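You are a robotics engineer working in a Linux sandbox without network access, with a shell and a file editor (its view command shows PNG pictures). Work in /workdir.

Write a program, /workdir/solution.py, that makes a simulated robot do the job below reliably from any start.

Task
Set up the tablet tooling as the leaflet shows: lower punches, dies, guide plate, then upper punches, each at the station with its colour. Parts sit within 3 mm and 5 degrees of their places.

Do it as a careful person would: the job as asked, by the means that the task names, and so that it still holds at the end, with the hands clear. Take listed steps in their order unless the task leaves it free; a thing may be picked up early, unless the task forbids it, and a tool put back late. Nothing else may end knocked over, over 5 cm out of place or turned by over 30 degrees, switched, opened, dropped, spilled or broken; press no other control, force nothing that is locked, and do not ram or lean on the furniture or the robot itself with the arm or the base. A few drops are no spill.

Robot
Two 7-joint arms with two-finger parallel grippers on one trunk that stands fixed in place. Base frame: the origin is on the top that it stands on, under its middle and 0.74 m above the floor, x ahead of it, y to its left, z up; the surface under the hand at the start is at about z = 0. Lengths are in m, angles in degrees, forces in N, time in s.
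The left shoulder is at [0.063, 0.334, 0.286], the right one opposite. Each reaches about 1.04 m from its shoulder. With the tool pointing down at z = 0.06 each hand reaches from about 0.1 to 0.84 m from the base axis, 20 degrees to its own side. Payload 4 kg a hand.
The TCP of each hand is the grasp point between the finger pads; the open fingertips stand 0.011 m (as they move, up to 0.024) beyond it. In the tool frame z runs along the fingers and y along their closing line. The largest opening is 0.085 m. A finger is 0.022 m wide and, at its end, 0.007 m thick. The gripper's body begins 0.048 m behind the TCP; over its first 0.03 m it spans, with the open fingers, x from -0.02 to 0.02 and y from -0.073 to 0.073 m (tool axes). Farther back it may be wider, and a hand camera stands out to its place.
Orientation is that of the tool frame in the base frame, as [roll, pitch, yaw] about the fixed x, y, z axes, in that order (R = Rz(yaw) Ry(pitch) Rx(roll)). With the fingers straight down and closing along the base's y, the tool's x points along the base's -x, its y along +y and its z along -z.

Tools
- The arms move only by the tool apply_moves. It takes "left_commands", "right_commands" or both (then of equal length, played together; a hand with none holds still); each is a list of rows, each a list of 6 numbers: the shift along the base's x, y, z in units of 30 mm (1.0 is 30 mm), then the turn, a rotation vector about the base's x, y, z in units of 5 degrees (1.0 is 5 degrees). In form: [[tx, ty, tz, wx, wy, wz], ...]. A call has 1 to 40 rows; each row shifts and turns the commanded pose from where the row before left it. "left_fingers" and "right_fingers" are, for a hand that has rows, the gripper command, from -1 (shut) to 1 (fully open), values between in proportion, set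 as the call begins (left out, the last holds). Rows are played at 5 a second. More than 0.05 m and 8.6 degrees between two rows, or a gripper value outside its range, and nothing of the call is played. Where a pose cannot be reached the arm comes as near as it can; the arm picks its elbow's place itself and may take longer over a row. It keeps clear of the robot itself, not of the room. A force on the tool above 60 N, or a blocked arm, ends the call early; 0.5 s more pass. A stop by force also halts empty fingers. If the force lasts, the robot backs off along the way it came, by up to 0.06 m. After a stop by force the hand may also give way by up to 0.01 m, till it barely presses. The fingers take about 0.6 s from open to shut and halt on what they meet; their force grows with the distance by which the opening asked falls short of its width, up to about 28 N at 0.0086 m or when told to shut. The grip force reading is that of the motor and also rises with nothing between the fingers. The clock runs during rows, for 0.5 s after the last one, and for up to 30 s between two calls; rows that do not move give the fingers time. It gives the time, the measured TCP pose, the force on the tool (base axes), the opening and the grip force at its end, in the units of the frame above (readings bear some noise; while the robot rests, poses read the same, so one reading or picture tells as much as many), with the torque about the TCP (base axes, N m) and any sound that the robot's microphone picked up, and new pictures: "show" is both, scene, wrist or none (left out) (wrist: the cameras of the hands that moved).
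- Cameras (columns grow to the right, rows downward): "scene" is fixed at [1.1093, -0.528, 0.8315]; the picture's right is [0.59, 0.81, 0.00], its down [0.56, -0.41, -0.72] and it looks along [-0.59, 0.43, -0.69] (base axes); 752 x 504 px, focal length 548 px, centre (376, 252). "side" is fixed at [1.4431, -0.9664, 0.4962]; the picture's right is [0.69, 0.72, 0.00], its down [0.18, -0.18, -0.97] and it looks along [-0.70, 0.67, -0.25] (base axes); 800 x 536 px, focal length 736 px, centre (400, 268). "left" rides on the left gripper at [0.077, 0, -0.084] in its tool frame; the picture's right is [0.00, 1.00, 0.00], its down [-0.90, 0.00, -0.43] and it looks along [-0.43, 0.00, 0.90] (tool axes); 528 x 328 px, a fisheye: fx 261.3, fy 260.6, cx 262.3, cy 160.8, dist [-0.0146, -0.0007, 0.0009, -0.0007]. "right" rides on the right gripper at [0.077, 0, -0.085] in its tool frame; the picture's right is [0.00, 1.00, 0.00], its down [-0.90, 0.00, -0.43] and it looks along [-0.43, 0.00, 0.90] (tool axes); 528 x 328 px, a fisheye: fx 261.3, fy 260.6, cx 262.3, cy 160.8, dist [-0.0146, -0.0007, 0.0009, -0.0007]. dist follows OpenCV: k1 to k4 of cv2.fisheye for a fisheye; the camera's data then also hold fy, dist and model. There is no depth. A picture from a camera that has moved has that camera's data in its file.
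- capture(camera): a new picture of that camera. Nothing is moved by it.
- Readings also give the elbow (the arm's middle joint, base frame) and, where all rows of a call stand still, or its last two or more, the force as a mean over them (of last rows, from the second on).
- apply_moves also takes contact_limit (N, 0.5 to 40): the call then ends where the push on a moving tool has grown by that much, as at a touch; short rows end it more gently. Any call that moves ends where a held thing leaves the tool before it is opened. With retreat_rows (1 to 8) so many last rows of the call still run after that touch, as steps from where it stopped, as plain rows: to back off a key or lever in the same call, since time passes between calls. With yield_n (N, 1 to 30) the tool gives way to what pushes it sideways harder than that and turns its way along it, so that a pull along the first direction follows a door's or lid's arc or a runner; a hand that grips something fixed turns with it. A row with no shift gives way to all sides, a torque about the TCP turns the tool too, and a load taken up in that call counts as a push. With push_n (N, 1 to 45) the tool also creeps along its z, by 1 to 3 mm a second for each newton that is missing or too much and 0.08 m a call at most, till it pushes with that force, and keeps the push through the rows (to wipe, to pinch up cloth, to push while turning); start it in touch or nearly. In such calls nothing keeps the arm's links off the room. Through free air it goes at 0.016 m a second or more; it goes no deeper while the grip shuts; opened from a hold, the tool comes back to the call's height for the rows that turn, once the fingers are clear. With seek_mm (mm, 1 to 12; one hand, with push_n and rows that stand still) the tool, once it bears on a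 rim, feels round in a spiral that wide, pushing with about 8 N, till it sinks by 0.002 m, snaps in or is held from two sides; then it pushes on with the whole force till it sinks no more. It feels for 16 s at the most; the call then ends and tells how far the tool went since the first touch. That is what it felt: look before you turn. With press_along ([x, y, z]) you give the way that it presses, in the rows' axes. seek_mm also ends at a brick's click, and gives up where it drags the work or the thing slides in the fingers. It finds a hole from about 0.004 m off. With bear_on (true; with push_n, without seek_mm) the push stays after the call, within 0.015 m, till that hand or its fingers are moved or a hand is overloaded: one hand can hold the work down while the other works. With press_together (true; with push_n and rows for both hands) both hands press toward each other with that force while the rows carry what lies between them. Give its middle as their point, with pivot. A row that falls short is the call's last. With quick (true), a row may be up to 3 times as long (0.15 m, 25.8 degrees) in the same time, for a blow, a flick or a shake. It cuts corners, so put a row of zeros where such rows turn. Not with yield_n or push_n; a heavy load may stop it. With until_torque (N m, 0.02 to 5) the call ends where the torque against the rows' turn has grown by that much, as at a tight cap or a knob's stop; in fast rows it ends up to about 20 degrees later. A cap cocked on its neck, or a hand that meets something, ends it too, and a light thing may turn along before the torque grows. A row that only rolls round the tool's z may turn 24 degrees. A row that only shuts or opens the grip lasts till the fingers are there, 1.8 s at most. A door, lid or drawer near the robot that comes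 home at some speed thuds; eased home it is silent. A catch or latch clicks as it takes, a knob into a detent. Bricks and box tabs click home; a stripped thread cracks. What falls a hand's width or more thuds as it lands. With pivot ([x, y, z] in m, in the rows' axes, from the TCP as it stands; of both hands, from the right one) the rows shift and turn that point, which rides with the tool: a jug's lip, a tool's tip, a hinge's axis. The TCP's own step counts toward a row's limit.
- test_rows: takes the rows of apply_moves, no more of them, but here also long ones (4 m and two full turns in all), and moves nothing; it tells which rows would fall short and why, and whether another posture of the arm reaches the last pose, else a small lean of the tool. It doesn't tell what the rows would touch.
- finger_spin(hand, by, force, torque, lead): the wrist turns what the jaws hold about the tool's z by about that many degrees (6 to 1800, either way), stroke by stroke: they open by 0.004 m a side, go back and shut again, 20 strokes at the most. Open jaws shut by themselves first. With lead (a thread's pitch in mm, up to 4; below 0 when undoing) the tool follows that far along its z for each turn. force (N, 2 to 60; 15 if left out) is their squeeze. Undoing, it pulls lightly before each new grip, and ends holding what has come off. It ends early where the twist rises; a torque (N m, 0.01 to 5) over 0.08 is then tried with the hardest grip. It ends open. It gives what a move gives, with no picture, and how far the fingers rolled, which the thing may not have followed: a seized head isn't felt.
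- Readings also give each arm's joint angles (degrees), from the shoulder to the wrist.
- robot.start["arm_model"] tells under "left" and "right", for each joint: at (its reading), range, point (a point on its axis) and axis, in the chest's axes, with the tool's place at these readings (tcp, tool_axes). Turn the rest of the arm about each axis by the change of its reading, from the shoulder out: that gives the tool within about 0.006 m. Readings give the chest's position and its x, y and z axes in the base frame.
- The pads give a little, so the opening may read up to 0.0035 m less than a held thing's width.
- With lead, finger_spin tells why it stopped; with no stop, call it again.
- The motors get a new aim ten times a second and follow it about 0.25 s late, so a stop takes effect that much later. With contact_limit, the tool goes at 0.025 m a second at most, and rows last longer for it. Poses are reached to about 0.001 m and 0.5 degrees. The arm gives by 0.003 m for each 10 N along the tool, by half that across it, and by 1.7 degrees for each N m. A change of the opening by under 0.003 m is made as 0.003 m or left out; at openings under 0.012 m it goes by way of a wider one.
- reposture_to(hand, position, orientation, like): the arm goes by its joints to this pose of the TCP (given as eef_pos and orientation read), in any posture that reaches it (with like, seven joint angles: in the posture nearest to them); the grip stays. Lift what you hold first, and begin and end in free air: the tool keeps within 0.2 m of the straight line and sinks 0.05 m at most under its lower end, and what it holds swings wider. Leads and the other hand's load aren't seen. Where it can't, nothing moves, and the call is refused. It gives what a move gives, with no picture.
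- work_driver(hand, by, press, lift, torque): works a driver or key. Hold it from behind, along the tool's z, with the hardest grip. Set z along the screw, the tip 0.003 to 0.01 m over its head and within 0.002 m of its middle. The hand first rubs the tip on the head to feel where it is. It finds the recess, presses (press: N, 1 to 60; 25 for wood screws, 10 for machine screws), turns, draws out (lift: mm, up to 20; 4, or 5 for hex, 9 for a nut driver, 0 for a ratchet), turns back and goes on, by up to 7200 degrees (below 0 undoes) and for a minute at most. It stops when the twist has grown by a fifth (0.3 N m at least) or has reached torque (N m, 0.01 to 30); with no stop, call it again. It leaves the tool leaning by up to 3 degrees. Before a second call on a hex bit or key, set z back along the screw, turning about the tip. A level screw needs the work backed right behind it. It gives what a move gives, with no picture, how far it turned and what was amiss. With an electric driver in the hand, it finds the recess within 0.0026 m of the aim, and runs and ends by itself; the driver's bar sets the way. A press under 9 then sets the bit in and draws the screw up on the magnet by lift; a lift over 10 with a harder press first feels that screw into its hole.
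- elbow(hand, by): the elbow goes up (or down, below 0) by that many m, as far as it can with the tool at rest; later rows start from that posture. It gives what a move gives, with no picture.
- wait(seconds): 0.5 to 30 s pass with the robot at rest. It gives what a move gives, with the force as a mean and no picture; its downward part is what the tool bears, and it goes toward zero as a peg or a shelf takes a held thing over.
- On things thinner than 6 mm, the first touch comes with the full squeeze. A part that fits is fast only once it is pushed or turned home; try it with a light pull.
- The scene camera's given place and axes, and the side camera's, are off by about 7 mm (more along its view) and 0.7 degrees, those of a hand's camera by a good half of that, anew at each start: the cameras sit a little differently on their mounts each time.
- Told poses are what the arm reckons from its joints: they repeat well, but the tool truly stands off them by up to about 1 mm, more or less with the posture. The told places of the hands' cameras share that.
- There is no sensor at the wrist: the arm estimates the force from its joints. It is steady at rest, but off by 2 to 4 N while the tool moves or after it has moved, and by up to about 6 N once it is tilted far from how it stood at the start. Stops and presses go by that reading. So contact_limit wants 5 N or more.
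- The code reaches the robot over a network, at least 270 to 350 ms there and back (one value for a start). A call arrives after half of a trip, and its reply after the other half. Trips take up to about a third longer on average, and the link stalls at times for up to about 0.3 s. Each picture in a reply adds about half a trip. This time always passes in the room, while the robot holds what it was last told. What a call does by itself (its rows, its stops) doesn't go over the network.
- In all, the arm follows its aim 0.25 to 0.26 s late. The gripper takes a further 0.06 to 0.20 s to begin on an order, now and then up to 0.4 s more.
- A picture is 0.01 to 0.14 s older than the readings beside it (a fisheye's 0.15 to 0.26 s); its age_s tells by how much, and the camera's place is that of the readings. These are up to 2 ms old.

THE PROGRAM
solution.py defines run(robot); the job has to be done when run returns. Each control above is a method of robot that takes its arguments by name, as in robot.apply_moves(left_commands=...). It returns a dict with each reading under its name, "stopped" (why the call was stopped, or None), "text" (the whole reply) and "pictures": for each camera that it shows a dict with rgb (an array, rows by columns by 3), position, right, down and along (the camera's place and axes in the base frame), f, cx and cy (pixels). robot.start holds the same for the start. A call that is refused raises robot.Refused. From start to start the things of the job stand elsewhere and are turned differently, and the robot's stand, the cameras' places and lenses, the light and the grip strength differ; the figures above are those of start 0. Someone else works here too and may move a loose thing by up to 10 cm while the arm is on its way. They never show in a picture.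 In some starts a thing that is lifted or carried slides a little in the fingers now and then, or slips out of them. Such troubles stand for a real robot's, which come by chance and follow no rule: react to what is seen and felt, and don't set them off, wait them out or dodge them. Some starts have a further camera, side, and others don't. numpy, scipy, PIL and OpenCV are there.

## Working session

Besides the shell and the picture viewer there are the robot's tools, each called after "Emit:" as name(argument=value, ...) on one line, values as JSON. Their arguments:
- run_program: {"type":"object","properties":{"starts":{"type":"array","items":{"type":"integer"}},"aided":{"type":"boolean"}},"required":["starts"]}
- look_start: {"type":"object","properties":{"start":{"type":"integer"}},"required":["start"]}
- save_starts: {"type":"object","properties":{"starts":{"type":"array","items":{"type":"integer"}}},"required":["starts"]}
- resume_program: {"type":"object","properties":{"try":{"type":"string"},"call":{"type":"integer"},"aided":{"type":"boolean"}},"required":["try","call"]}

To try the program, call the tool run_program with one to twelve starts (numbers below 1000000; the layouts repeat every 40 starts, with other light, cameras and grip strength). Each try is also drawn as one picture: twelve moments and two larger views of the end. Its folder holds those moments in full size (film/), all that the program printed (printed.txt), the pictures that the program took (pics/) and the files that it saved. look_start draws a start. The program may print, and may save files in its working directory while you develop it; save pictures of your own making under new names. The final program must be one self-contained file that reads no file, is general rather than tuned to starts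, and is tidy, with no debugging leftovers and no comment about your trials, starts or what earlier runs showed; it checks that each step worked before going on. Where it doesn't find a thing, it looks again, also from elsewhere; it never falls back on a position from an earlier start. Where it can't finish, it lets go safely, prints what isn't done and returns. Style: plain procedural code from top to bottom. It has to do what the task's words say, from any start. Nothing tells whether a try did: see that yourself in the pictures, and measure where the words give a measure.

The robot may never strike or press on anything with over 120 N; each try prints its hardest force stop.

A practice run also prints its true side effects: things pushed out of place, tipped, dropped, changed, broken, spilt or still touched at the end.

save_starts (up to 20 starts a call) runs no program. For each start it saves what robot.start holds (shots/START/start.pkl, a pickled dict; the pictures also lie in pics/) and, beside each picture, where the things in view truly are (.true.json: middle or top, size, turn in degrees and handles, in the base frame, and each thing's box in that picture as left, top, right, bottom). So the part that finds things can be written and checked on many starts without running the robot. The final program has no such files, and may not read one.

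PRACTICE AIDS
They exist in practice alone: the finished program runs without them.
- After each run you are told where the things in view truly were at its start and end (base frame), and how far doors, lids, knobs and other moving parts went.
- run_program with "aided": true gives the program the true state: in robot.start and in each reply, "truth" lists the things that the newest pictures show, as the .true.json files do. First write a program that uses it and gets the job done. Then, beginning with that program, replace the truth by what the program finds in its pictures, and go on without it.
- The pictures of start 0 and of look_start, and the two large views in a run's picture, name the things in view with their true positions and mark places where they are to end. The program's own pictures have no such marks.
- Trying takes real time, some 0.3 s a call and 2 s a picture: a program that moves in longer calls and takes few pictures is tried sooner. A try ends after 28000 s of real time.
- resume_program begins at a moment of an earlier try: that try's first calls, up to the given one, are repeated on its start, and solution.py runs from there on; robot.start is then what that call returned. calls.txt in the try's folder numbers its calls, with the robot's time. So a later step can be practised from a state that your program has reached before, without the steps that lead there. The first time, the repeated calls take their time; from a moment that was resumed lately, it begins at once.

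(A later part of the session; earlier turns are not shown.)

```bash
cd /workdir; mkdir -p dev v; cat > dev/summ.py <<'E'
import json,pickle,glob,numpy as np
for s in range(40):
    st=pickle.load(open(f'shots/{s}/start.pkl','rb'))
    T={}
    for f in glob.glob(f'shots/{s}/pics/*.true.json'):
        for t in json.load(open(f))['things']: T[t['name']]=t
    print('==',s,list(st['pictures']),st['left_eef_pos'],st['right_eef_pos'], st['left_orientation'], st['chest position'], np.round(st['pictures']['scene']['position'],2))
    for n in sorted(T,key=lambda n:(n.split()[1:],n)):
        t=T[n]; print('   %-22s'%n,t['centre'],t['size'],t['yaw'],t['tilt'],t['foot_top_z'])
E
python3 dev/summ.py | head -220
```

```text
== 0 ['scene', 'right', 'left', 'side'] [0.3679, 0.0782, 0.4223] [0.3792, -0.2605, 0.3776] [-180.0, 0.0, 180.0] [0.0002, 0.0001, 0.2857] [ 1.11 -0.53  0.83]
   blue die               [0.543, -0.322, 0.02] [0.03, 0.03, 0.022] -63.0 0 [0.009, 0.031]
   green die              [0.452, -0.165, 0.02] [0.03, 0.03, 0.022] 165.0 0 [0.009, 0.031]
   red die                [0.54, -0.269, 0.02] [0.03, 0.03, 0.022] 164.0 0 [0.009, 0.031]
   yellow die             [0.507, -0.414, 0.017] [0.03, 0.03, 0.022] -80.0 31 [-0.002, 0.035]
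   punch guide plate      [0.579, 0.205, 0.028] [0.112, 0.112, 0.038] -93.0 0 [0.009, 0.047]
   tooling head           [0.515, -0.025, 0.074] [0.144, 0.144, 0.13] 90.0 0 [0.009, 0.139]
   tooling kit board      [0.535, -0.025, 0.028] [0.76, 0.28, 0.055] 90.0 0 [0.0, 0.055]
   tooling leaflet        [0.25, -0.069, 0.133] [0.42, 0.193, 0.265] 95.0 0 [0.0, 0.265]
   blue lower punch       [0.657, -0.236, 0.044] [0.019, 0.019, 0.07] 165.0 0 [0.009, 0.079]
   green lower punch      [0.605, -0.435, 0.035] [0.019, 0.019, 0.07] -24.0 0 [0.0, 0.07]
   red lower punch        [0.712, -0.312, 0.01] [0.019, 0.019, 0.07] 95.0 90 [-0.003, 0.022]
   yellow lower punch     [0.665, -0.184, 0.044] [0.019, 0.019, 0.07] -98.0 0 [0.009, 0.079]
   blue upper punch       [0.475, 0.255, 0.057] [0.025, 0.025, 0.095] 90.0 0 [0.009, 0.104]
   green upper punch      [0.462, 0.089, 0.057] [0.025, 0.025, 0.095] 108.0 0 [0.009, 0.104]
   red upper punch        [0.538, 0.343, 0.019] [0.025, 0.025, 0.095] -38.0 87 [0.002, 0.036]
   yellow upper punch     [0.432, 0.222, 0.057] [0.025, 0.025, 0.095] 162.0 0 [0.009, 0.104]
== 1 ['scene', 'right', 'left', 'side'] [0.3613, 0.1023, 0.3914] [0.4, -0.227, 0.3769] [180.0, 0.0, 179.9] [0.0001, 0.0002, 0.2857] [0.99 1.02 1.04]
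   blue die               [0.507, -0.165, 0.02] [0.03, 0.03, 0.022] 99.0 0 [0.009, 0.031]
   green die              [0.457, -0.03, 0.02] [0.03, 0.03, 0.022] 9.0 0 [0.009, 0.031]
   red die                [0.475, -0.103, 0.02] [0.03, 0.03, 0.022] 90.0 0 [0.009, 0.031]
   yellow die             [0.505, -0.266, 0.016] [0.03, 0.03, 0.022] 44.0 25 [-0.003, 0.035]
   punch guide plate      [0.652, 0.343, 0.028] [0.112, 0.112, 0.038] 13.0 0 [0.009, 0.047]
   tooling head           [0.515, 0.125, 0.074] [0.144, 0.144, 0.13] 90.0 0 [0.009, 0.139]
   tooling kit board      [0.535, 0.125, 0.028] [0.76, 0.28, 0.055] 90.0 0 [0.0, 0.055]
   tooling leaflet        [0.229, 0.041, 0.133] [0.42, 0.193, 0.265] 89.0 0 [0.0, 0.265]
   blue lower punch       [0.657, -0.097, 0.044] [0.019, 0.019, 0.07] -131.0 0 [0.009, 0.079]
   green lower punch      [0.595, -0.309, 0.035] [0.019, 0.019, 0.07] -93.0 0 [0.0, 0.07]
   red lower punch        [0.595, -0.175, 0.044] [0.019, 0.019, 0.07] 90.0 0 [0.009, 0.079]
   yellow lower punch     [0.656, -0.021, 0.044] [0.019, 0.019, 0.07] -25.0 0 [0.009, 0.079]
   blue upper punch       [0.556, 0.422, 0.057] [0.025, 0.025, 0.095] 73.0 0 [0.009, 0.104]
   green upper punch      [0.51, 0.279, 0.057] [0.025, 0.025, 0.095] 85.0 0 [0.009, 0.104]
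   red upper punch        [0.435, 0.448, 0.02] [0.025, 0.025, 0.095] -18.0 87 [0.005, 0.034]
   yellow upper punch     [0.432, 0.375, 0.057] [0.025, 0.025, 0.095] 6.0 0 [0.009, 0.104]
== 2 ['scene', 'right', 'left', 'side'] [0.4151, 0.1985, 0.3727] [0.4986, -0.3355, 0.373] [180.0, 0.1, -180.0] [0.0002, 0.0, 0.2858] [0.96 0.87 0.8 ]
   blue die               [0.499, -0.122, 0.02] [0.03, 0.03, 0.022] 7.0 0 [0.009, 0.031]
   green die              [0.489, 0.014, 0.02] [0.03, 0.03, 0.022] 90.0 0 [0.009, 0.031]
   red die                [0.525, -0.053, 0.02] [0.03, 0.03, 0.022] 90.0 0 [0.009, 0.031]
   yellow die             [0.525, -0.169, 0.02] [0.03, 0.03, 0.022] 90.0 0 [0.009, 0.031]
   punch guide plate      [0.734, 0.416, 0.027] [0.112, 0.112, 0.038] 31.0 8 [-0.003, 0.057]
   tooling head           [0.565, 0.175, 0.074] [0.144, 0.144, 0.13] 90.0 0 [0.009, 0.139]
   tooling kit board      [0.585, 0.175, 0.028] [0.76, 0.28, 0.055] 90.0 0 [0.0, 0.055]
   tooling leaflet        [0.242, 0.205, 0.133] [0.42, 0.193, 0.265] 91.0 0 [0.0, 0.265]
   blue lower punch       [0.585, -0.051, 0.044] [0.019, 0.019, 0.07] -37.0 0 [0.009, 0.079]
   green lower punch      [0.707, -0.153, 0.044] [0.019, 0.019, 0.07] -141.0 0 [0.009, 0.079]
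   red lower punch        [0.572, -0.106, 0.044] [0.019, 0.019, 0.07] 121.0 0 [0.009, 0.079]
   yellow lower punch     [0.698, -0.031, 0.044] [0.019, 0.019, 0.07] 177.0 0 [0.009, 0.079]
   blue upper punch       [0.525, 0.455, 0.057] [0.025, 0.025, 0.095] 90.0 0 [0.009, 0.104]
   green upper punch      [0.515, 0.31, 0.057] [0.025, 0.025, 0.095] 132.0 0 [0.009, 0.104]
   red upper punch        [0.482, 0.557, 0.018] [0.025, 0.025, 0.095] -178.0 97 [-0.003, 0.039]
   yellow upper punch     [0.525, 0.4, 0.057] [0.025, 0.025, 0.095] 90.0 0 [0.009, 0.104]
== 3 ['scene', 'right', 'left', 'side'] [0.4567, 0.0517, 0.3846] [0.4465, -0.4405, 0.3536] [-179.9, 0.1, 180.0] [-0.0001, -0.0001, 0.2858] [ 0.82 -0.67  1.02]
   blue die               [0.573, -0.308, 0.02] [0.03, 0.03, 0.022] -1.0 0 [0.009, 0.031]
   green die              [0.586, -0.231, 0.02] [0.03, 0.03, 0.022] 171.0 0 [0.009, 0.031]
   red die                [0.513, -0.284, 0.02] [0.03, 0.03, 0.022] -152.0 0 [0.009, 0.031]
   yellow die             [0.536, -0.454, 0.011] [0.03, 0.03, 0.022] 135.0 0 [0.0, 0.022]
   punch guide plate      [0.706, 0.157, 0.028] [0.112, 0.112, 0.038] -64.0 0 [0.009, 0.047]
   tooling head           [0.565, -0.025, 0.074] [0.144, 0.144, 0.13] 90.0 0 [0.009, 0.139]
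   tooling kit board      [0.585, -0.025, 0.028] [0.76, 0.28, 0.055] 90.0 0 [0.0, 0.055]
   tooling leaflet        [0.24, 0.033, 0.133] [0.42, 0.193, 0.265] 70.0 0 [0.0, 0.265]
   blue lower punch       [0.699, -0.278, 0.044] [0.019, 0.019, 0.07] 33.0 0 [0.009, 0.079]
   green lower punch      [0.713, -0.453, 0.035] [0.019, 0.019, 0.07] -161.0 0 [0.0, 0.07]
   red lower punch        [0.707, -0.391, 0.044] [0.019, 0.019, 0.07] -46.0 0 [0.009, 0.079]
   yellow lower punch     [0.709, -0.209, 0.044] [0.019, 0.019, 0.07] 64.0 0 [0.009, 0.079]
   blue upper punch       [0.566, 0.246, 0.057] [0.025, 0.025, 0.095] -27.0 0 [0.009, 0.104]
   green upper punch      [0.535, 0.078, 0.057] [0.025, 0.025, 0.095] -154.0 0 [0.009, 0.104]
   red upper punch        [0.606, 0.324, 0.019] [0.025, 0.025, 0.095] -158.0 90 [0.006, 0.031]
   yellow upper punch     [0.525, 0.2, 0.057] [0.025, 0.025, 0.095] 90.0 0 [0.009, 0.104]
== 4 ['scene', 'right', 'left', 'side'] [0.3622, 0.1023, 0.4267] [0.3715, -0.2705, 0.3241] [179.8, 0.0, -179.9] [0.0, -0.0, 0.2858] [ 0.9  -0.66  0.84]
   blue die               [0.525, -0.261, 0.02] [0.03, 0.03, 0.022] 90.0 0 [0.009, 0.031]
   green die              [0.522, -0.121, 0.02] [0.03, 0.03, 0.022] -39.0 0 [0.009, 0.031]
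   red die                [0.509, -0.199, 0.02] [0.03, 0.03, 0.022] 169.0 0 [0.009, 0.031]
   yellow die             [0.443, -0.397, 0.011] [0.03, 0.03, 0.022] 119.0 0 [0.0, 0.022]
   punch guide plate      [0.728, 0.201, 0.028] [0.112, 0.112, 0.038] -114.0 9 [-0.003, 0.058]
   tooling head           [0.565, 0.025, 0.074] [0.144, 0.144, 0.13] 90.0 0 [0.009, 0.139]
   tooling leaflet        [0.244, -0.065, 0.133] [0.42, 0.193, 0.265] 83.0 0 [0.0, 0.265]
   blue lower punch       [0.691, -0.195, 0.044] [0.019, 0.019, 0.07] -73.0 0 [0.009, 0.079]
   green lower punch      [0.616, -0.394, 0.035] [0.019, 0.019, 0.07] 140.0 0 [0.0, 0.07]
   red lower punch        [0.609, -0.292, 0.044] [0.019, 0.019, 0.07] 133.0 0 [0.009, 0.079]
   yellow lower punch     [0.583, -0.163, 0.044] [0.019, 0.019, 0.07] 82.0 0 [0.009, 0.079]
   blue upper punch       [0.487, 0.306, 0.057] [0.025, 0.025, 0.095] 16.0 0 [0.009, 0.104]
   green upper punch      [0.557, 0.182, 0.057] [0.025, 0.025, 0.095] 140.0 0 [0.009, 0.104]
   red upper punch        [0.551, 0.408, 0.018] [0.025, 0.025, 0.095] -138.0 97 [0.0, 0.036]
   yellow upper punch     [0.493, 0.212, 0.057] [0.025, 0.025, 0.095] -4.0 0 [0.009, 0.104]
== 5 ['scene', 'right', 'left', 'side'] [0.4219, 0.1835, 0.341] [0.4628, -0.2849, 0.3363] [180.0, 0.0, -179.9] [-0.0001, -0.0, 0.2857] [ 1.07 -0.33  0.87]
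   blue die               [0.491, -0.229, 0.02] [0.03, 0.03, 0.022] -85.0 0 [0.009, 0.031]
   green die              [0.49, -0.004, 0.02] [0.03, 0.03, 0.022] 36.0 0 [0.009, 0.031]
   red die                [0.503, -0.125, 0.02] [0.03, 0.03, 0.022] -102.0 0 [0.009, 0.031]
   yellow die             [0.552, -0.245, 0.02] [0.03, 0.03, 0.022] 25.0 0 [0.009, 0.031]
   punch guide plate      [0.667, 0.31, 0.028] [0.112, 0.112, 0.038] -94.0 0 [0.009, 0.047]
   tooling head           [0.565, 0.125, 0.074] [0.144, 0.144, 0.13] 90.0 0 [0.009, 0.139]
   tooling kit board      [0.585, 0.125, 0.028] [0.76, 0.28, 0.055] 90.0 0 [0.0, 0.055]
   tooling leaflet        [0.253, 0.054, 0.133] [0.42, 0.193, 0.265] 106.0 0 [0.0, 0.265]
   blue lower punch       [0.59, -0.132, 0.044] [0.019, 0.019, 0.07] 168.0 0 [0.009, 0.079]
   green lower punch      [0.539, -0.297, 0.035] [0.019, 0.019, 0.07] -167.0 0 [0.0, 0.07]
   red lower punch        [0.613, -0.185, 0.044] [0.019, 0.019, 0.07] -73.0 0 [0.009, 0.079]
   yellow lower punch     [0.581, -0.091, 0.044] [0.019, 0.019, 0.07] 86.0 0 [0.009, 0.079]
   blue upper punch       [0.525, 0.405, 0.057] [0.025, 0.025, 0.095] 90.0 0 [0.009, 0.104]
   green upper punch      [0.554, 0.258, 0.057] [0.025, 0.025, 0.095] -178.0 0 [0.009, 0.104]
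   red upper punch        [0.541, 0.565, 0.011] [0.025, 0.025, 0.095] -105.0 87 [-0.008, 0.029]
   yellow upper punch     [0.525, 0.35, 0.057] [0.025, 0.025, 0.095] 90.0 0 [0.009, 0.104]
== 6 ['scene', 'right', 'left', 'side'] [0.4525, 0.0813, 0.3706] [0.3482, -0.3005, 0.3794] [-179.9, 0.0, -180.0] [-0.0001, 0.0, 0.286] [1.17 0.48 0.88]
   blue die               [0.553, -0.331, 0.02] [0.03, 0.03, 0.022] -138.0 0 [0.009, 0.031]
   green die              [0.545, -0.16, 0.02] [0.03, 0.03, 0.022] 66.0 0 [0.009, 0.031]
   red die                [0.602, -0.213, 0.02] [0.03, 0.03, 0.022] -171.0 0 [0.009, 0.031]
   yellow die             [0.485, -0.364, 0.02] [0.03, 0.03, 0.022] -144.0 0 [0.009, 0.031]
   punch guide plate      [0.629, 0.127, 0.028] [0.112, 0.112, 0.038] -102.0 0 [0.009, 0.047]
   tooling head           [0.565, -0.025, 0.074] [0.144, 0.144, 0.13] 90.0 0 [0.009, 0.139]
   tooling kit board      [0.585, -0.025, 0.028] [0.76, 0.28, 0.055] 90.0 0 [0.0, 0.055]
   tooling leaflet        [0.245, 0.059, 0.133] [0.42, 0.193, 0.265] 79.0 0 [0.0, 0.265]
   blue lower punch       [0.645, -0.275, 0.044] [0.019, 0.019, 0.07] 90.0 0 [0.009, 0.079]
   green lower punch      [0.692, -0.458, 0.035] [0.019, 0.019, 0.07] -147.0 0 [0.0, 0.07]
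   red lower punch        [0.677, -0.31, 0.044] [0.019, 0.019, 0.07] 96.0 0 [0.009, 0.079]
   yellow lower punch     [0.686, -0.248, 0.044] [0.019, 0.019, 0.07] 93.0 0 [0.009, 0.079]
   blue upper punch       [0.588, 0.29, 0.057] [0.025, 0.025, 0.095] -99.0 0 [0.009, 0.104]
   green upper punch      [0.524, 0.109, 0.057] [0.025, 0.025, 0.095] 46.0 0 [0.009, 0.104]
   red upper punch        [0.562, 0.38, 0.013] [0.025, 0.025, 0.095] -52.0 90 [-0.002, 0.027]
   yellow upper punch     [0.525, 0.2, 0.057] [0.025, 0.025, 0.095] 90.0 0 [0.009, 0.104]
== 7 ['scene', 'right', 'left', 'side'] [0.3345, 0.1716, 0.4028] [0.4089, -0.2091, 0.3625] [-180.0, 0.0, 180.0] [-0.0001, -0.0003, 0.2859] [ 1.08 -0.08  0.91]
   blue die               [0.662, -0.202, 0.02] [0.03, 0.03, 0.022] 135.0 0 [0.009, 0.031]
   green die              [0.58, -0.12, 0.02] [0.03, 0.03, 0.022] 135.0 0 [0.009, 0.031]
   red die                [0.621, -0.161, 0.02] [0.03, 0.03, 0.022] 135.0 0 [0.009, 0.031]
   yellow die             [0.735, -0.228, 0.02] [0.03, 0.03, 0.022] 12.0 0 [0.009, 0.031]
   punch guide plate      [0.487, 0.264, 0.027] [0.112, 0.112, 0.038] -122.0 9 [-0.002, 0.056]
   tooling head           [0.488, 0.028, 0.074] [0.144, 0.144, 0.13] 135.0 0 [0.009, 0.139]
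   tooling kit board      [0.502, 0.042, 0.028] [0.76, 0.28, 0.055] 135.0 0 [0.0, 0.055]
   tooling leaflet        [0.237, -0.171, 0.133] [0.42, 0.193, 0.265] 146.0 0 [0.0, 0.265]
   blue lower punch       [0.673, -0.124, 0.044] [0.019, 0.019, 0.07] -88.0 0 [0.009, 0.079]
   green lower punch      [0.823, -0.119, 0.044] [0.019, 0.019, 0.07] 129.0 0 [0.009, 0.079]
   red lower punch        [0.757, -0.127, 0.044] [0.019, 0.019, 0.07] 135.0 0 [0.009, 0.079]
   yellow lower punch     [0.684, 0.033, 0.044] [0.019, 0.019, 0.07] -22.0 0 [0.009, 0.079]
   blue upper punch       [0.229, 0.182, 0.057] [0.025, 0.025, 0.095] -28.0 0 [0.009, 0.104]
   green upper punch      [0.383, 0.122, 0.057] [0.025, 0.025, 0.095] 112.0 0 [0.009, 0.104]
   red upper punch        [0.223, 0.286, 0.019] [0.025, 0.025, 0.095] 61.0 87 [0.001, 0.036]
   yellow upper punch     [0.301, 0.159, 0.057] [0.025, 0.025, 0.095] 135.0 0 [0.009, 0.104]
== 8 ['scene', 'right', 'left', 'side'] [0.5401, 0.0577, 0.3209] [0.3404, -0.3087, 0.4221] [-180.0, 0.0, -180.0] [-0.0, -0.0002, 0.2858] [ 1.23 -0.8   1.06]
   blue die               [0.466, -0.365, 0.02] [0.03, 0.03, 0.022] -95.0 0 [0.009, 0.031]
   green die              [0.468, -0.231, 0.02] [0.03, 0.03, 0.022] 44.0 0 [0.009, 0.031]
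   red die                [0.475, -0.303, 0.02] [0.03, 0.03, 0.022] 90.0 0 [0.009, 0.031]
   yellow die             [0.548, -0.44, 0.02] [0.03, 0.03, 0.022] -35.0 0 [0.009, 0.031]
   punch guide plate      [0.654, 0.169, 0.028] [0.112, 0.112, 0.038] 130.0 0 [0.009, 0.047]
   tooling head           [0.515, -0.075, 0.074] [0.144, 0.144, 0.13] 90.0 0 [0.009, 0.139]
   tooling kit board      [0.535, -0.075, 0.028] [0.76, 0.28, 0.055] 90.0 0 [0.0, 0.055]
   tooling leaflet        [0.216, 0.035, 0.133] [0.42, 0.193, 0.265] 106.0 0 [0.0, 0.265]
   blue lower punch       [0.66, -0.271, 0.044] [0.019, 0.019, 0.07] -149.0 0 [0.009, 0.079]
   green lower punch      [0.685, -0.48, 0.035] [0.019, 0.019, 0.07] -108.0 0 [0.0, 0.07]
   red lower punch        [0.643, -0.385, 0.044] [0.019, 0.019, 0.07] 27.0 0 [0.009, 0.079]
   yellow lower punch     [0.65, -0.218, 0.044] [0.019, 0.019, 0.07] 18.0 0 [0.009, 0.079]
   blue upper punch       [0.442, 0.226, 0.057] [0.025, 0.025, 0.095] 113.0 0 [0.009, 0.104]
   green upper punch      [0.508, 0.086, 0.057] [0.025, 0.025, 0.095] 142.0 0 [0.009, 0.104]
   red upper punch        [0.526, 0.337, 0.013] [0.025, 0.025, 0.095] 136.0 90 [-0.005, 0.03]
   yellow upper punch     [0.515, 0.182, 0.057] [0.025, 0.025, 0.095] -95.0 0 [0.009, 0.104]
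== 9 ['scene', 'right', 'left', 'side'] [0.4272, 0.1685, 0.3634] [0.3355, -0.172, 0.4011] [180.0, 0.0, 179.8] [0.0, 0.0001, 0.2859] [ 0.58 -0.81  0.68]
   blue die               [0.563, -0.206, 0.02] [0.03, 0.03, 0.022] 154.0 0 [0.009, 0.031]
   green die              [0.576, -0.134, 0.02] [0.03, 0.03, 0.022] 174.0 0 [0.009, 0.031]
   red die                [0.525, -0.153, 0.02] [0.03, 0.03, 0.022] 90.0 0 [0.009, 0.031]
   yellow die             [0.637, -0.355, 0.011] [0.03, 0.03, 0.022] -158.0 0 [0.0, 0.022]
   punch guide plate      [0.683, 0.286, 0.028] [0.112, 0.112, 0.038] 86.0 0 [0.009, 0.047]
   tooling head           [0.565, 0.075, 0.074] [0.144, 0.144, 0.13] 90.0 0 [0.009, 0.139]
   tooling kit board      [0.585, 0.075, 0.028] [0.76, 0.28, 0.055] 90.0 0 [0.0, 0.055]
   tooling leaflet        [0.254, 0.008, 0.133] [0.42, 0.193, 0.265] 71.0 0 [0.0, 0.265]
   blue lower punch       [0.769, -0.156, 0.009] [0.019, 0.019, 0.07] -91.0 90 [-0.002, 0.021]
   green lower punch      [0.762, -0.277, 0.009] [0.019, 0.019, 0.07] -90.0 90 [-0.002, 0.021]
   red lower punch        [0.679, -0.253, 0.044] [0.019, 0.019, 0.07] -155.0 0 [0.009, 0.079]
   yellow lower punch     [0.67, -0.085, 0.044] [0.019, 0.019, 0.07] -179.0 0 [0.009, 0.079]
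   blue upper punch       [0.584, 0.363, 0.057] [0.025, 0.025, 0.095] -135.0 0 [0.009, 0.104]
   green upper punch      [0.486, 0.252, 0.057] [0.025, 0.025, 0.095] 43.0 0 [0.009, 0.104]
   red upper punch        [0.602, 0.422, 0.02] [0.025, 0.025, 0.095] 94.0 87 [0.005, 0.034]
   yellow upper punch     [0.525, 0.3, 0.057] [0.025, 0.025, 0.095] 90.0 0 [0.009, 0.104]
== 10 ['scene', 'right', 'left', 'side'] [0.4545, 0.0717, 0.4136] [0.3422, -0.3069, 0.3897] [-179.9, 0.0, -179.9] [-0.0001, -0.0002, 0.286] [ 1.05 -0.59  0.76]
   blue die               [0.549, -0.321, 0.02] [0.03, 0.03, 0.022] -65.0 0 [0.009, 0.031]
   green die              [0.575, -0.19, 0.02] [0.03, 0.03, 0.022] 159.0 0 [0.009, 0.031]
   red die                [0.507, -0.218, 0.02] [0.03, 0.03, 0.022] 91.0 0 [0.009, 0.031]
   yellow die             [0.525, -0.369, 0.02] [0.03, 0.03, 0.022] 90.0 0 [0.009, 0.031]
   punch guide plate      [0.723, 0.234, 0.028] [0.112, 0.112, 0.038] 33.0 0 [0.009, 0.047]
   tooling head           [0.565, -0.025, 0.074] [0.144, 0.144, 0.13] 90.0 0 [0.009, 0.139]
   tooling kit board      [0.585, -0.025, 0.028] [0.76, 0.28, 0.055] 90.0 0 [0.0, 0.055]
   tooling leaflet        [0.25, 0.048, 0.133] [0.42, 0.193, 0.265] 107.0 0 [0.0, 0.265]
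   blue lower punch       [0.711, -0.278, 0.044] [0.019, 0.019, 0.07] -96.0 0 [0.009, 0.079]
   green lower punch      [0.611, -0.391, 0.044] [0.019, 0.019, 0.07] 155.0 0 [0.009, 0.079]
   red lower punch        [0.679, -0.341, 0.044] [0.019, 0.019, 0.07] -39.0 0 [0.009, 0.079]
   yellow lower punch     [0.678, -0.255, 0.044] [0.019, 0.019, 0.07] -76.0 0 [0.009, 0.079]
   blue upper punch       [0.574, 0.264, 0.057] [0.025, 0.025, 0.095] -142.0 0 [0.009, 0.104]
   green upper punch      [0.525, 0.103, 0.057] [0.025, 0.025, 0.095] -158.0 0 [0.009, 0.104]
   red upper punch        [0.606, 0.314, 0.019] [0.025, 0.025, 0.095] 19.0 87 [0.002, 0.036]
   yellow upper punch     [0.564, 0.178, 0.057] [0.025, 0.025, 0.095] -174.0 0 [0.009, 0.104]
== 11 ['scene', 'right', 'left', 'side'] [0.4322, 0.1579, 0.3596] [0.415, -0.1977, 0.3418] [-180.0, 0.0, -179.9] [0.0, -0.0001, 0.2858] [0.45 1.13 0.92]
   blue die               [0.634, -0.219, 0.02] [0.03, 0.03, 0.022] 12.0 0 [0.009, 0.031]
   green die              [0.553, -0.144, 0.02] [0.03, 0.03, 0.022] -13.0 0 [0.009, 0.031]
   red die                [0.623, -0.112, 0.02] [0.03, 0.03, 0.022] -118.0 0 [0.009, 0.031]
   yellow die             [0.675, -0.26, 0.02] [0.03, 0.03, 0.022] 34.0 0 [0.009, 0.031]
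   punch guide plate      [0.411, 0.179, 0.028] [0.112, 0.112, 0.038] -138.0 0 [0.009, 0.047]
   tooling head           [0.488, 0.028, 0.074] [0.144, 0.144, 0.13] 135.0 0 [0.009, 0.139]
   tooling kit board      [0.502, 0.042, 0.028] [0.76, 0.28, 0.055] 135.0 0 [0.0, 0.055]
   tooling leaflet        [0.276, -0.152, 0.133] [0.42, 0.193, 0.265] 127.0 0 [0.0, 0.265]
   blue lower punch       [0.684, -0.134, 0.044] [0.019, 0.019, 0.07] 118.0 0 [0.009, 0.079]
   green lower punch      [0.759, -0.221, 0.044] [0.019, 0.019, 0.07] -95.0 0 [0.009, 0.079]
   red lower punch        [0.757, -0.127, 0.044] [0.019, 0.019, 0.07] 135.0 0 [0.009, 0.079]
   yellow lower punch     [0.647, -0.046, 0.044] [0.019, 0.019, 0.07] 178.0 0 [0.009, 0.079]
   blue upper punch       [0.262, 0.198, 0.057] [0.025, 0.025, 0.095] 135.0 0 [0.009, 0.104]
   green upper punch      [0.388, 0.076, 0.057] [0.025, 0.025, 0.095] 62.0 0 [0.009, 0.104]
   red upper punch        [0.207, 0.29, 0.018] [0.025, 0.025, 0.095] 70.0 85 [0.0, 0.036]
   yellow upper punch     [0.301, 0.159, 0.057] [0.025, 0.025, 0.095] 135.0 0 [0.009, 0.104]
== 12 ['scene', 'right', 'left', 'side'] [0.3583, 0.1137, 0.3935] [0.432, -0.157, 0.3332] [-180.0, 0.0, -180.0] [0.0001, 0.0, 0.2857] [0.86 0.59 0.93]
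   blue die               [0.576, -0.173, 0.02] [0.03, 0.03, 0.022] -169.0 0 [0.009, 0.031]
   green die              [0.578, -0.02, 0.02] [0.03, 0.03, 0.022] -157.0 0 [0.009, 0.031]
   red die                [0.525, -0.103, 0.02] [0.03, 0.03, 0.022] 90.0 0 [0.009, 0.031]
   yellow die             [0.524, -0.314, 0.011] [0.03, 0.03, 0.022] 133.0 0 [0.0, 0.022]
   punch guide plate      [0.672, 0.286, 0.028] [0.112, 0.112, 0.038] 178.0 0 [0.009, 0.047]
   tooling head           [0.565, 0.125, 0.074] [0.144, 0.144, 0.13] 90.0 0 [0.009, 0.139]
   tooling kit board      [0.585, 0.125, 0.028] [0.76, 0.28, 0.055] 90.0 0 [0.0, 0.055]
   tooling leaflet        [0.249, 0.045, 0.133] [0.42, 0.193, 0.265] 101.0 0 [0.0, 0.265]
   blue lower punch       [0.645, -0.125, 0.044] [0.019, 0.019, 0.07] 90.0 0 [0.009, 0.079]
   green lower punch      [0.704, -0.215, 0.044] [0.019, 0.019, 0.07] -13.0 0 [0.009, 0.079]
   red lower punch        [0.645, -0.175, 0.044] [0.019, 0.019, 0.07] 90.0 0 [0.009, 0.079]
   yellow lower punch     [0.638, -0.008, 0.044] [0.019, 0.019, 0.07] 7.0 0 [0.009, 0.079]
   blue upper punch       [0.61, 0.417, 0.057] [0.025, 0.025, 0.095] 14.0 0 [0.009, 0.104]
   green upper punch      [0.51, 0.257, 0.057] [0.025, 0.025, 0.095] 20.0 0 [0.009, 0.104]
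   red upper punch        [0.525, 0.46, 0.057] [0.025, 0.025, 0.095] 90.0 0 [0.009, 0.104]
   yellow upper punch     [0.573, 0.304, 0.057] [0.025, 0.025, 0.095] 0.0 0 [0.009, 0.104]Traceback (most recent call last):
  File "/workdir/dev/summ.py", line 9, in <module>
    t=T[n]; print('   %-22s'%n,t['centre'],t['size'],t['yaw'],t['tilt'],t['foot_top_z'])
            ~~~~~^^^^^^^^^^^^^^^^^^^^^^^^^^^^^^^^^^^^^^^^^^^^^^^^^^^^^^^^^^^^^^^^^^^^^^^
BrokenPipeError: [Errno 32] Broken pipe
```

```bash
cd /workdir; python3 -c "
import cv2,numpy as np,pickle
for g in range(3):
  ims=[]
  for s in range(g*6,g*6+6):
    im=cv2.imread(f'shots/{s}/pics/000_scene.png'); cv2.putText(im,str(s),(10,30),0,1,(0,255,255),2); ims.append(im)
  cv2.imwrite(f'v/m{g}.png',np.vstack([np.hstack(ims[i:i+2]) for i in (0,2,4)]))
"
```

```text
(no output)
```

View /workdir/v/m0.png

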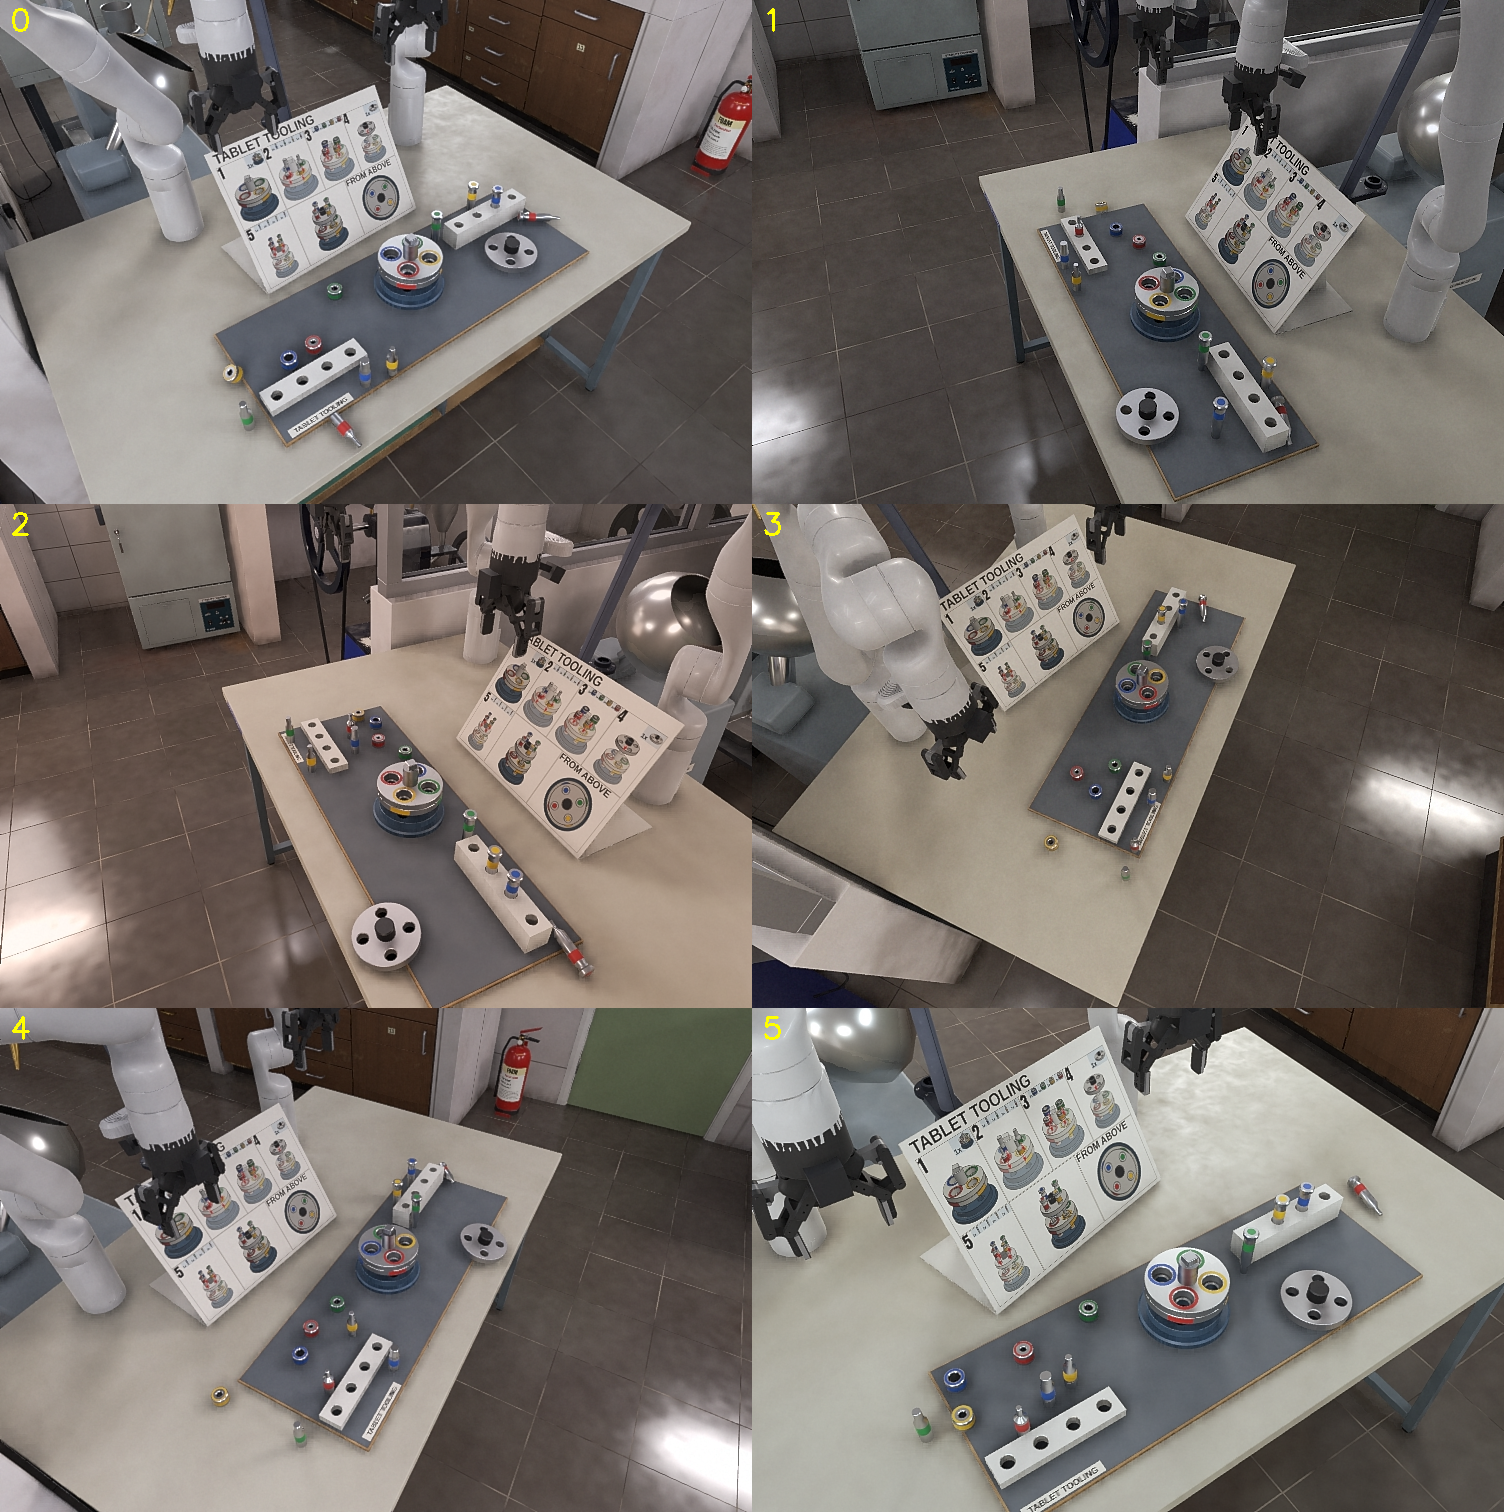

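```bash
cd /workdir; cat > dev/lay.py <<'E'
import json,pickle,glob,numpy as np
for s in range(40):
    st=pickle.load(open(f'shots/{s}/start.pkl','rb'))
    T={}
    for f in glob.glob(f'shots/{s}/pics/*.true.json'):
        for t in json.load(open(f))['things']: T[t['name']]=t
    h=T['tooling head']; l=T['tooling leaflet']
    odd=[(n.replace(' punch','P').replace('punch guide ',''),t['tilt'],t['centre'][2]) for n,t in T.items() if t['tilt']>1]
    print(s,len(T),'side' in st['pictures'],'head',h['centre'][:2],h['yaw'],'leaf',l['centre'][:2],l['yaw'],odd)
E
python3 dev/lay.py
```

```text
0 16 True head [0.515, -0.025] 90.0 leaf [0.25, -0.069] 95.0 [('red lowerP', 90, 0.01), ('red upperP', 87, 0.019), ('yellow die', 31, 0.017)]
1 16 True head [0.515, 0.125] 90.0 leaf [0.229, 0.041] 89.0 [('red upperP', 87, 0.02), ('yellow die', 25, 0.016)]
2 16 True head [0.565, 0.175] 90.0 leaf [0.242, 0.205] 91.0 [('red upperP', 97, 0.018), ('plate', 8, 0.027)]
3 16 True head [0.565, -0.025] 90.0 leaf [0.24, 0.033] 70.0 [('red upperP', 90, 0.019)]
4 15 True head [0.565, 0.025] 90.0 leaf [0.244, -0.065] 83.0 [('red upperP', 97, 0.018), ('plate', 9, 0.028)]
5 16 True head [0.565, 0.125] 90.0 leaf [0.253, 0.054] 106.0 [('red upperP', 87, 0.011)]
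6 16 True head [0.565, -0.025] 90.0 leaf [0.245, 0.059] 79.0 [('red upperP', 90, 0.013)]
7 16 True head [0.488, 0.028] 135.0 leaf [0.237, -0.171] 146.0 [('red upperP', 87, 0.019), ('plate', 9, 0.027)]
8 16 True head [0.515, -0.075] 90.0 leaf [0.216, 0.035] 106.0 [('red upperP', 90, 0.013)]
9 16 True head [0.565, 0.075] 90.0 leaf [0.254, 0.008] 71.0 [('red upperP', 87, 0.02), ('green lowerP', 90, 0.009), ('blue lowerP', 90, 0.009)]
10 16 True head [0.565, -0.025] 90.0 leaf [0.25, 0.048] 107.0 [('red upperP', 87, 0.019)]
11 16 True head [0.488, 0.028] 135.0 leaf [0.276, -0.152] 127.0 [('red upperP', 85, 0.018)]
12 16 True head [0.565, 0.125] 90.0 leaf [0.249, 0.045] 101.0 []
13 16 True head [0.565, 0.075] 90.0 leaf [0.266, 0.152] 84.0 [('red upperP', 87, 0.011)]
14 15 True head [0.565, 0.075] 90.0 leaf [0.25, 0.17] 83.0 [('plate', 9, 0.028)]
15 16 True head [0.565, -0.025] 90.0 leaf [0.261, 0.019] 98.0 [('red upperP', 87, 0.011)]
16 15 True head [0.565, 0.075] 90.0 leaf [0.244, 0.046] 106.0 []
17 16 True head [0.565, 0.125] 90.0 leaf [0.265, 0.091] 98.0 [('red upperP', 87, 0.01)]
18 16 True head [0.565, 0.075] 90.0 leaf [0.276, 0.02] 103.0 [('red upperP', 90, 0.018), ('plate', 9, 0.027)]
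19 16 True head [0.515, 0.025] 90.0 leaf [0.265, 0.088] 95.0 [('red upperP', 87, 0.011)]
20 15 True head [0.565, 0.075] 90.0 leaf [0.279, -0.029] 83.0 [('red upperP', 95, 0.017), ('blue lowerP', 90, 0.009)]
21 15 True head [0.515, 0.125] 90.0 leaf [0.229, 0.041] 99.0 [('red upperP', 87, 0.019), ('yellow upperP', 87, 0.019), ('plate', 8, 0.026)]
22 15 True head [0.565, 0.175] 90.0 leaf [0.312, 0.21] 93.0 [('red upperP', 98, 0.018), ('yellow lowerP', 90, 0.009), ('yellow die', 31, 0.016)]
23 16 True head [0.565, 0.025] 90.0 leaf [0.313, 0.137] 86.0 [('red lowerP', 90, 0.009), ('red upperP', 90, 0.018), ('green lowerP', 90, 0.009)]
24 16 True head [0.565, 0.075] 90.0 leaf [0.273, 0.039] 74.0 [('red upperP', 87, 0.02), ('green lowerP', 90, 0.009)]
25 16 True head [0.465, 0.025] 90.0 leaf [0.196, 0.0] 94.0 [('red upperP', 86, 0.018), ('green lowerP', 90, 0.009)]
26 16 True head [0.565, 0.175] 90.0 leaf [0.281, 0.107] 81.0 [('red upperP', 87, 0.02)]
27 16 True head [0.488, 0.028] 135.0 leaf [0.251, -0.192] 155.0 [('red upperP', 90, 0.018), ('plate', 9, 0.027)]
28 15 True head [0.565, -0.025] 90.0 leaf [0.238, 0.038] 76.0 [('red upperP', 90, 0.013)]
29 15 True head [0.565, 0.125] 90.0 leaf [0.304, 0.083] 93.0 [('red upperP', 90, 0.018), ('yellow die', 27, 0.016), ('green lowerP', 90, 0.009)]
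30 16 True head [0.465, 0.075] 90.0 leaf [0.17, -0.055] 89.0 [('red upperP', 87, 0.02)]
31 16 True head [0.565, 0.025] 90.0 leaf [0.244, 0.0] 107.0 [('blue lowerP', 90, 0.009)]
32 16 True head [0.565, 0.075] 90.0 leaf [0.306, 0.132] 84.0 [('red upperP', 87, 0.011), ('yellow lowerP', 90, 0.009)]
33 16 True head [0.515, 0.075] 90.0 leaf [0.21, 0.047] 81.0 [('red upperP', 87, 0.02), ('green lowerP', 90, 0.009)]
34 16 True head [0.565, -0.025] 90.0 leaf [0.242, -0.039] 81.0 [('red upperP', 90, 0.019)]
35 15 True head [0.515, 0.175] 90.0 leaf [0.25, 0.308] 93.0 [('red upperP', 87, 0.02)]
36 15 True head [0.565, 0.075] 90.0 leaf [0.244, -0.012] 102.0 [('red upperP', 87, 0.019), ('yellow upperP', 98, 0.018)]
37 16 True head [0.565, 0.075] 90.0 leaf [0.296, 0.001] 99.0 [('red upperP', 87, 0.02)]
38 16 True head [0.565, 0.075] 90.0 leaf [0.258, -0.02] 99.0 []
39 16 True head [0.488, 0.028] 135.0 leaf [0.262, -0.187] 129.0 [('plate', 8, 0.027)]
```

```bash
cd /workdir; python3 -c "
import cv2,numpy as np
im=cv2.imread('shots/5/pics/000_scene.png')
a=cv2.resize(im[10:310,135:425],None,fx=4,fy=4,interpolation=cv2.INTER_CUBIC)
cv2.imwrite('v/a.png',a)
"
```

```text
(no output)
```

View /workdir/v/a.png

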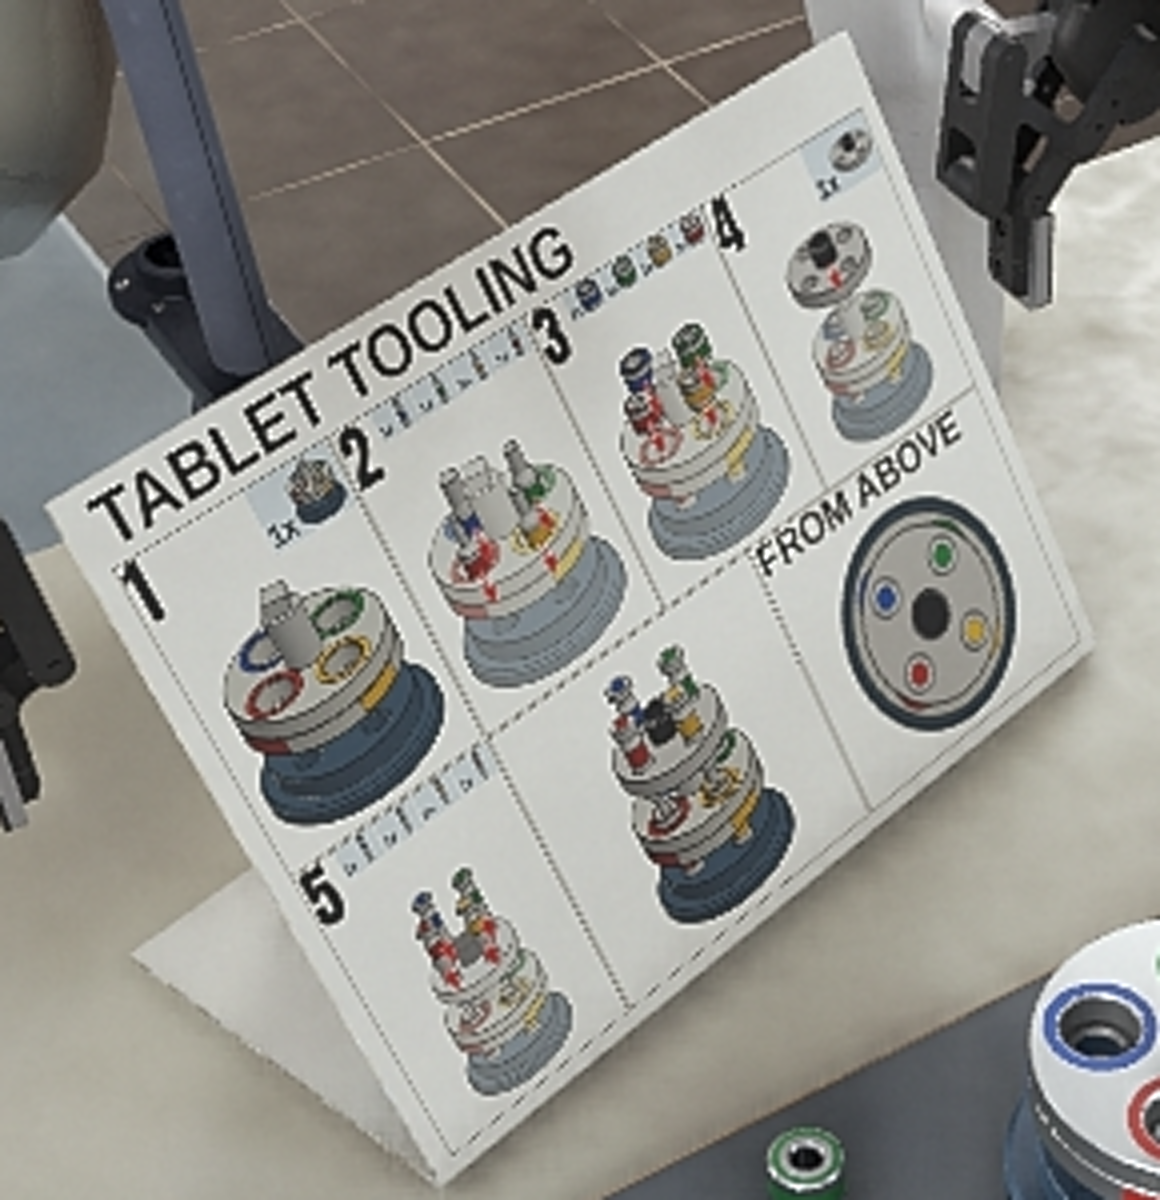

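```bash
cd /workdir; cat > solution.py <<'E'
import numpy as np, time, os, pickle
from scipy.spatial.transform import Rotation as Rot
def R_of(o): return Rot.from_euler('xyz',o,degrees=True).as_matrix()
def Rz(a): return Rot.from_euler('z',a,degrees=True).as_matrix()
def Ry(a): return Rot.from_euler('y',a,degrees=True).as_matrix()
DOWN=np.diag([-1.,1,-1])
S={}
def go(robot,h,p,R,**kw):
    r=S['r']; p0=np.array(r[h+'_eef_pos']); R0=R_of(r[h+'_orientation'])
    d=np.array(p)-p0; w=Rot.from_matrix(R@R0.T).as_rotvec(degrees=True)
    n=int(max(1,np.ceil(np.linalg.norm(d)/0.03),np.ceil(np.linalg.norm(w)/7)))
    rows=[list(d/n/0.03)+list(w/n/5)]*n+[[0]*6]
    r=robot.apply_moves(**{h+'_commands':rows},**kw); S['r']=r
    print(h,np.round(p,4),'->',r[h+'_eef_pos'],r[h+'_orientation'],r[h+'_joint angles'],r['clock'],r['stopped'])
    return r
def run(robot):
    print(os.getcwd(), [k for k in dir(robot) if k[0]!='_'])
    S['r']=robot.start
    T={t['name']:t for t in robot.start['truth']} if isinstance(robot.start['truth'],list) else robot.start['truth']
    print(T)
    pics=[]
    def view(h,target,R,dist,tag):
        cam=np.array([0.077,0,-0.085]); al=np.array([-0.43,0,0.903])
        p=np.array(target)-R@(cam+al*dist)
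        go(robot,h,p,R)
        r=robot.capture(camera=h)
        pics.append((tag,r))
    hc=np.array(T['tooling head']['centre'])
    top=np.array([hc[0],hc[1],0.09])
    view('right',top,DOWN,0.30,'head')
    print(S['r']['text'])
    view('right',top,DOWN,0.20,'head')
    view('right',top,Ry(25)@DOWN,0.2,'head')
    view('right',top,Rz(90)@Ry(25)@DOWN,0.2,'head')
    view('right',top,Rz(90)@Ry(0)@DOWN,0.19,'head')
    view('right',top,Rz(90)@Ry(-25)@DOWN,0.19,'head')
    view('right',top-[0,0,0.02],Rz(90)@Ry(-45)@DOWN,0.2,'head')
    view('right',top,Rz(90)@Ry(0)@DOWN,0.3,'head')
    for n in ['red lower punch','blue lower punch','red die','yellow die']:
        view('right',T[n]['centre'],DOWN,0.28,n)
        view('right',T[n]['centre'],DOWN,0.19,n)
        view('right',T[n]['centre'],DOWN,0.28,n)
    for n in ['punch guide plate','red upper punch','blue upper punch']:
        view('left',T[n]['centre'],DOWN,0.3,n)
        view('left',T[n]['centre'],DOWN,0.21,n)
        view('left',T[n]['centre'],DOWN,0.3,n)
    pickle.dump(pics,open('ex0.pkl','wb'))
E
```

```text
(no output)
```

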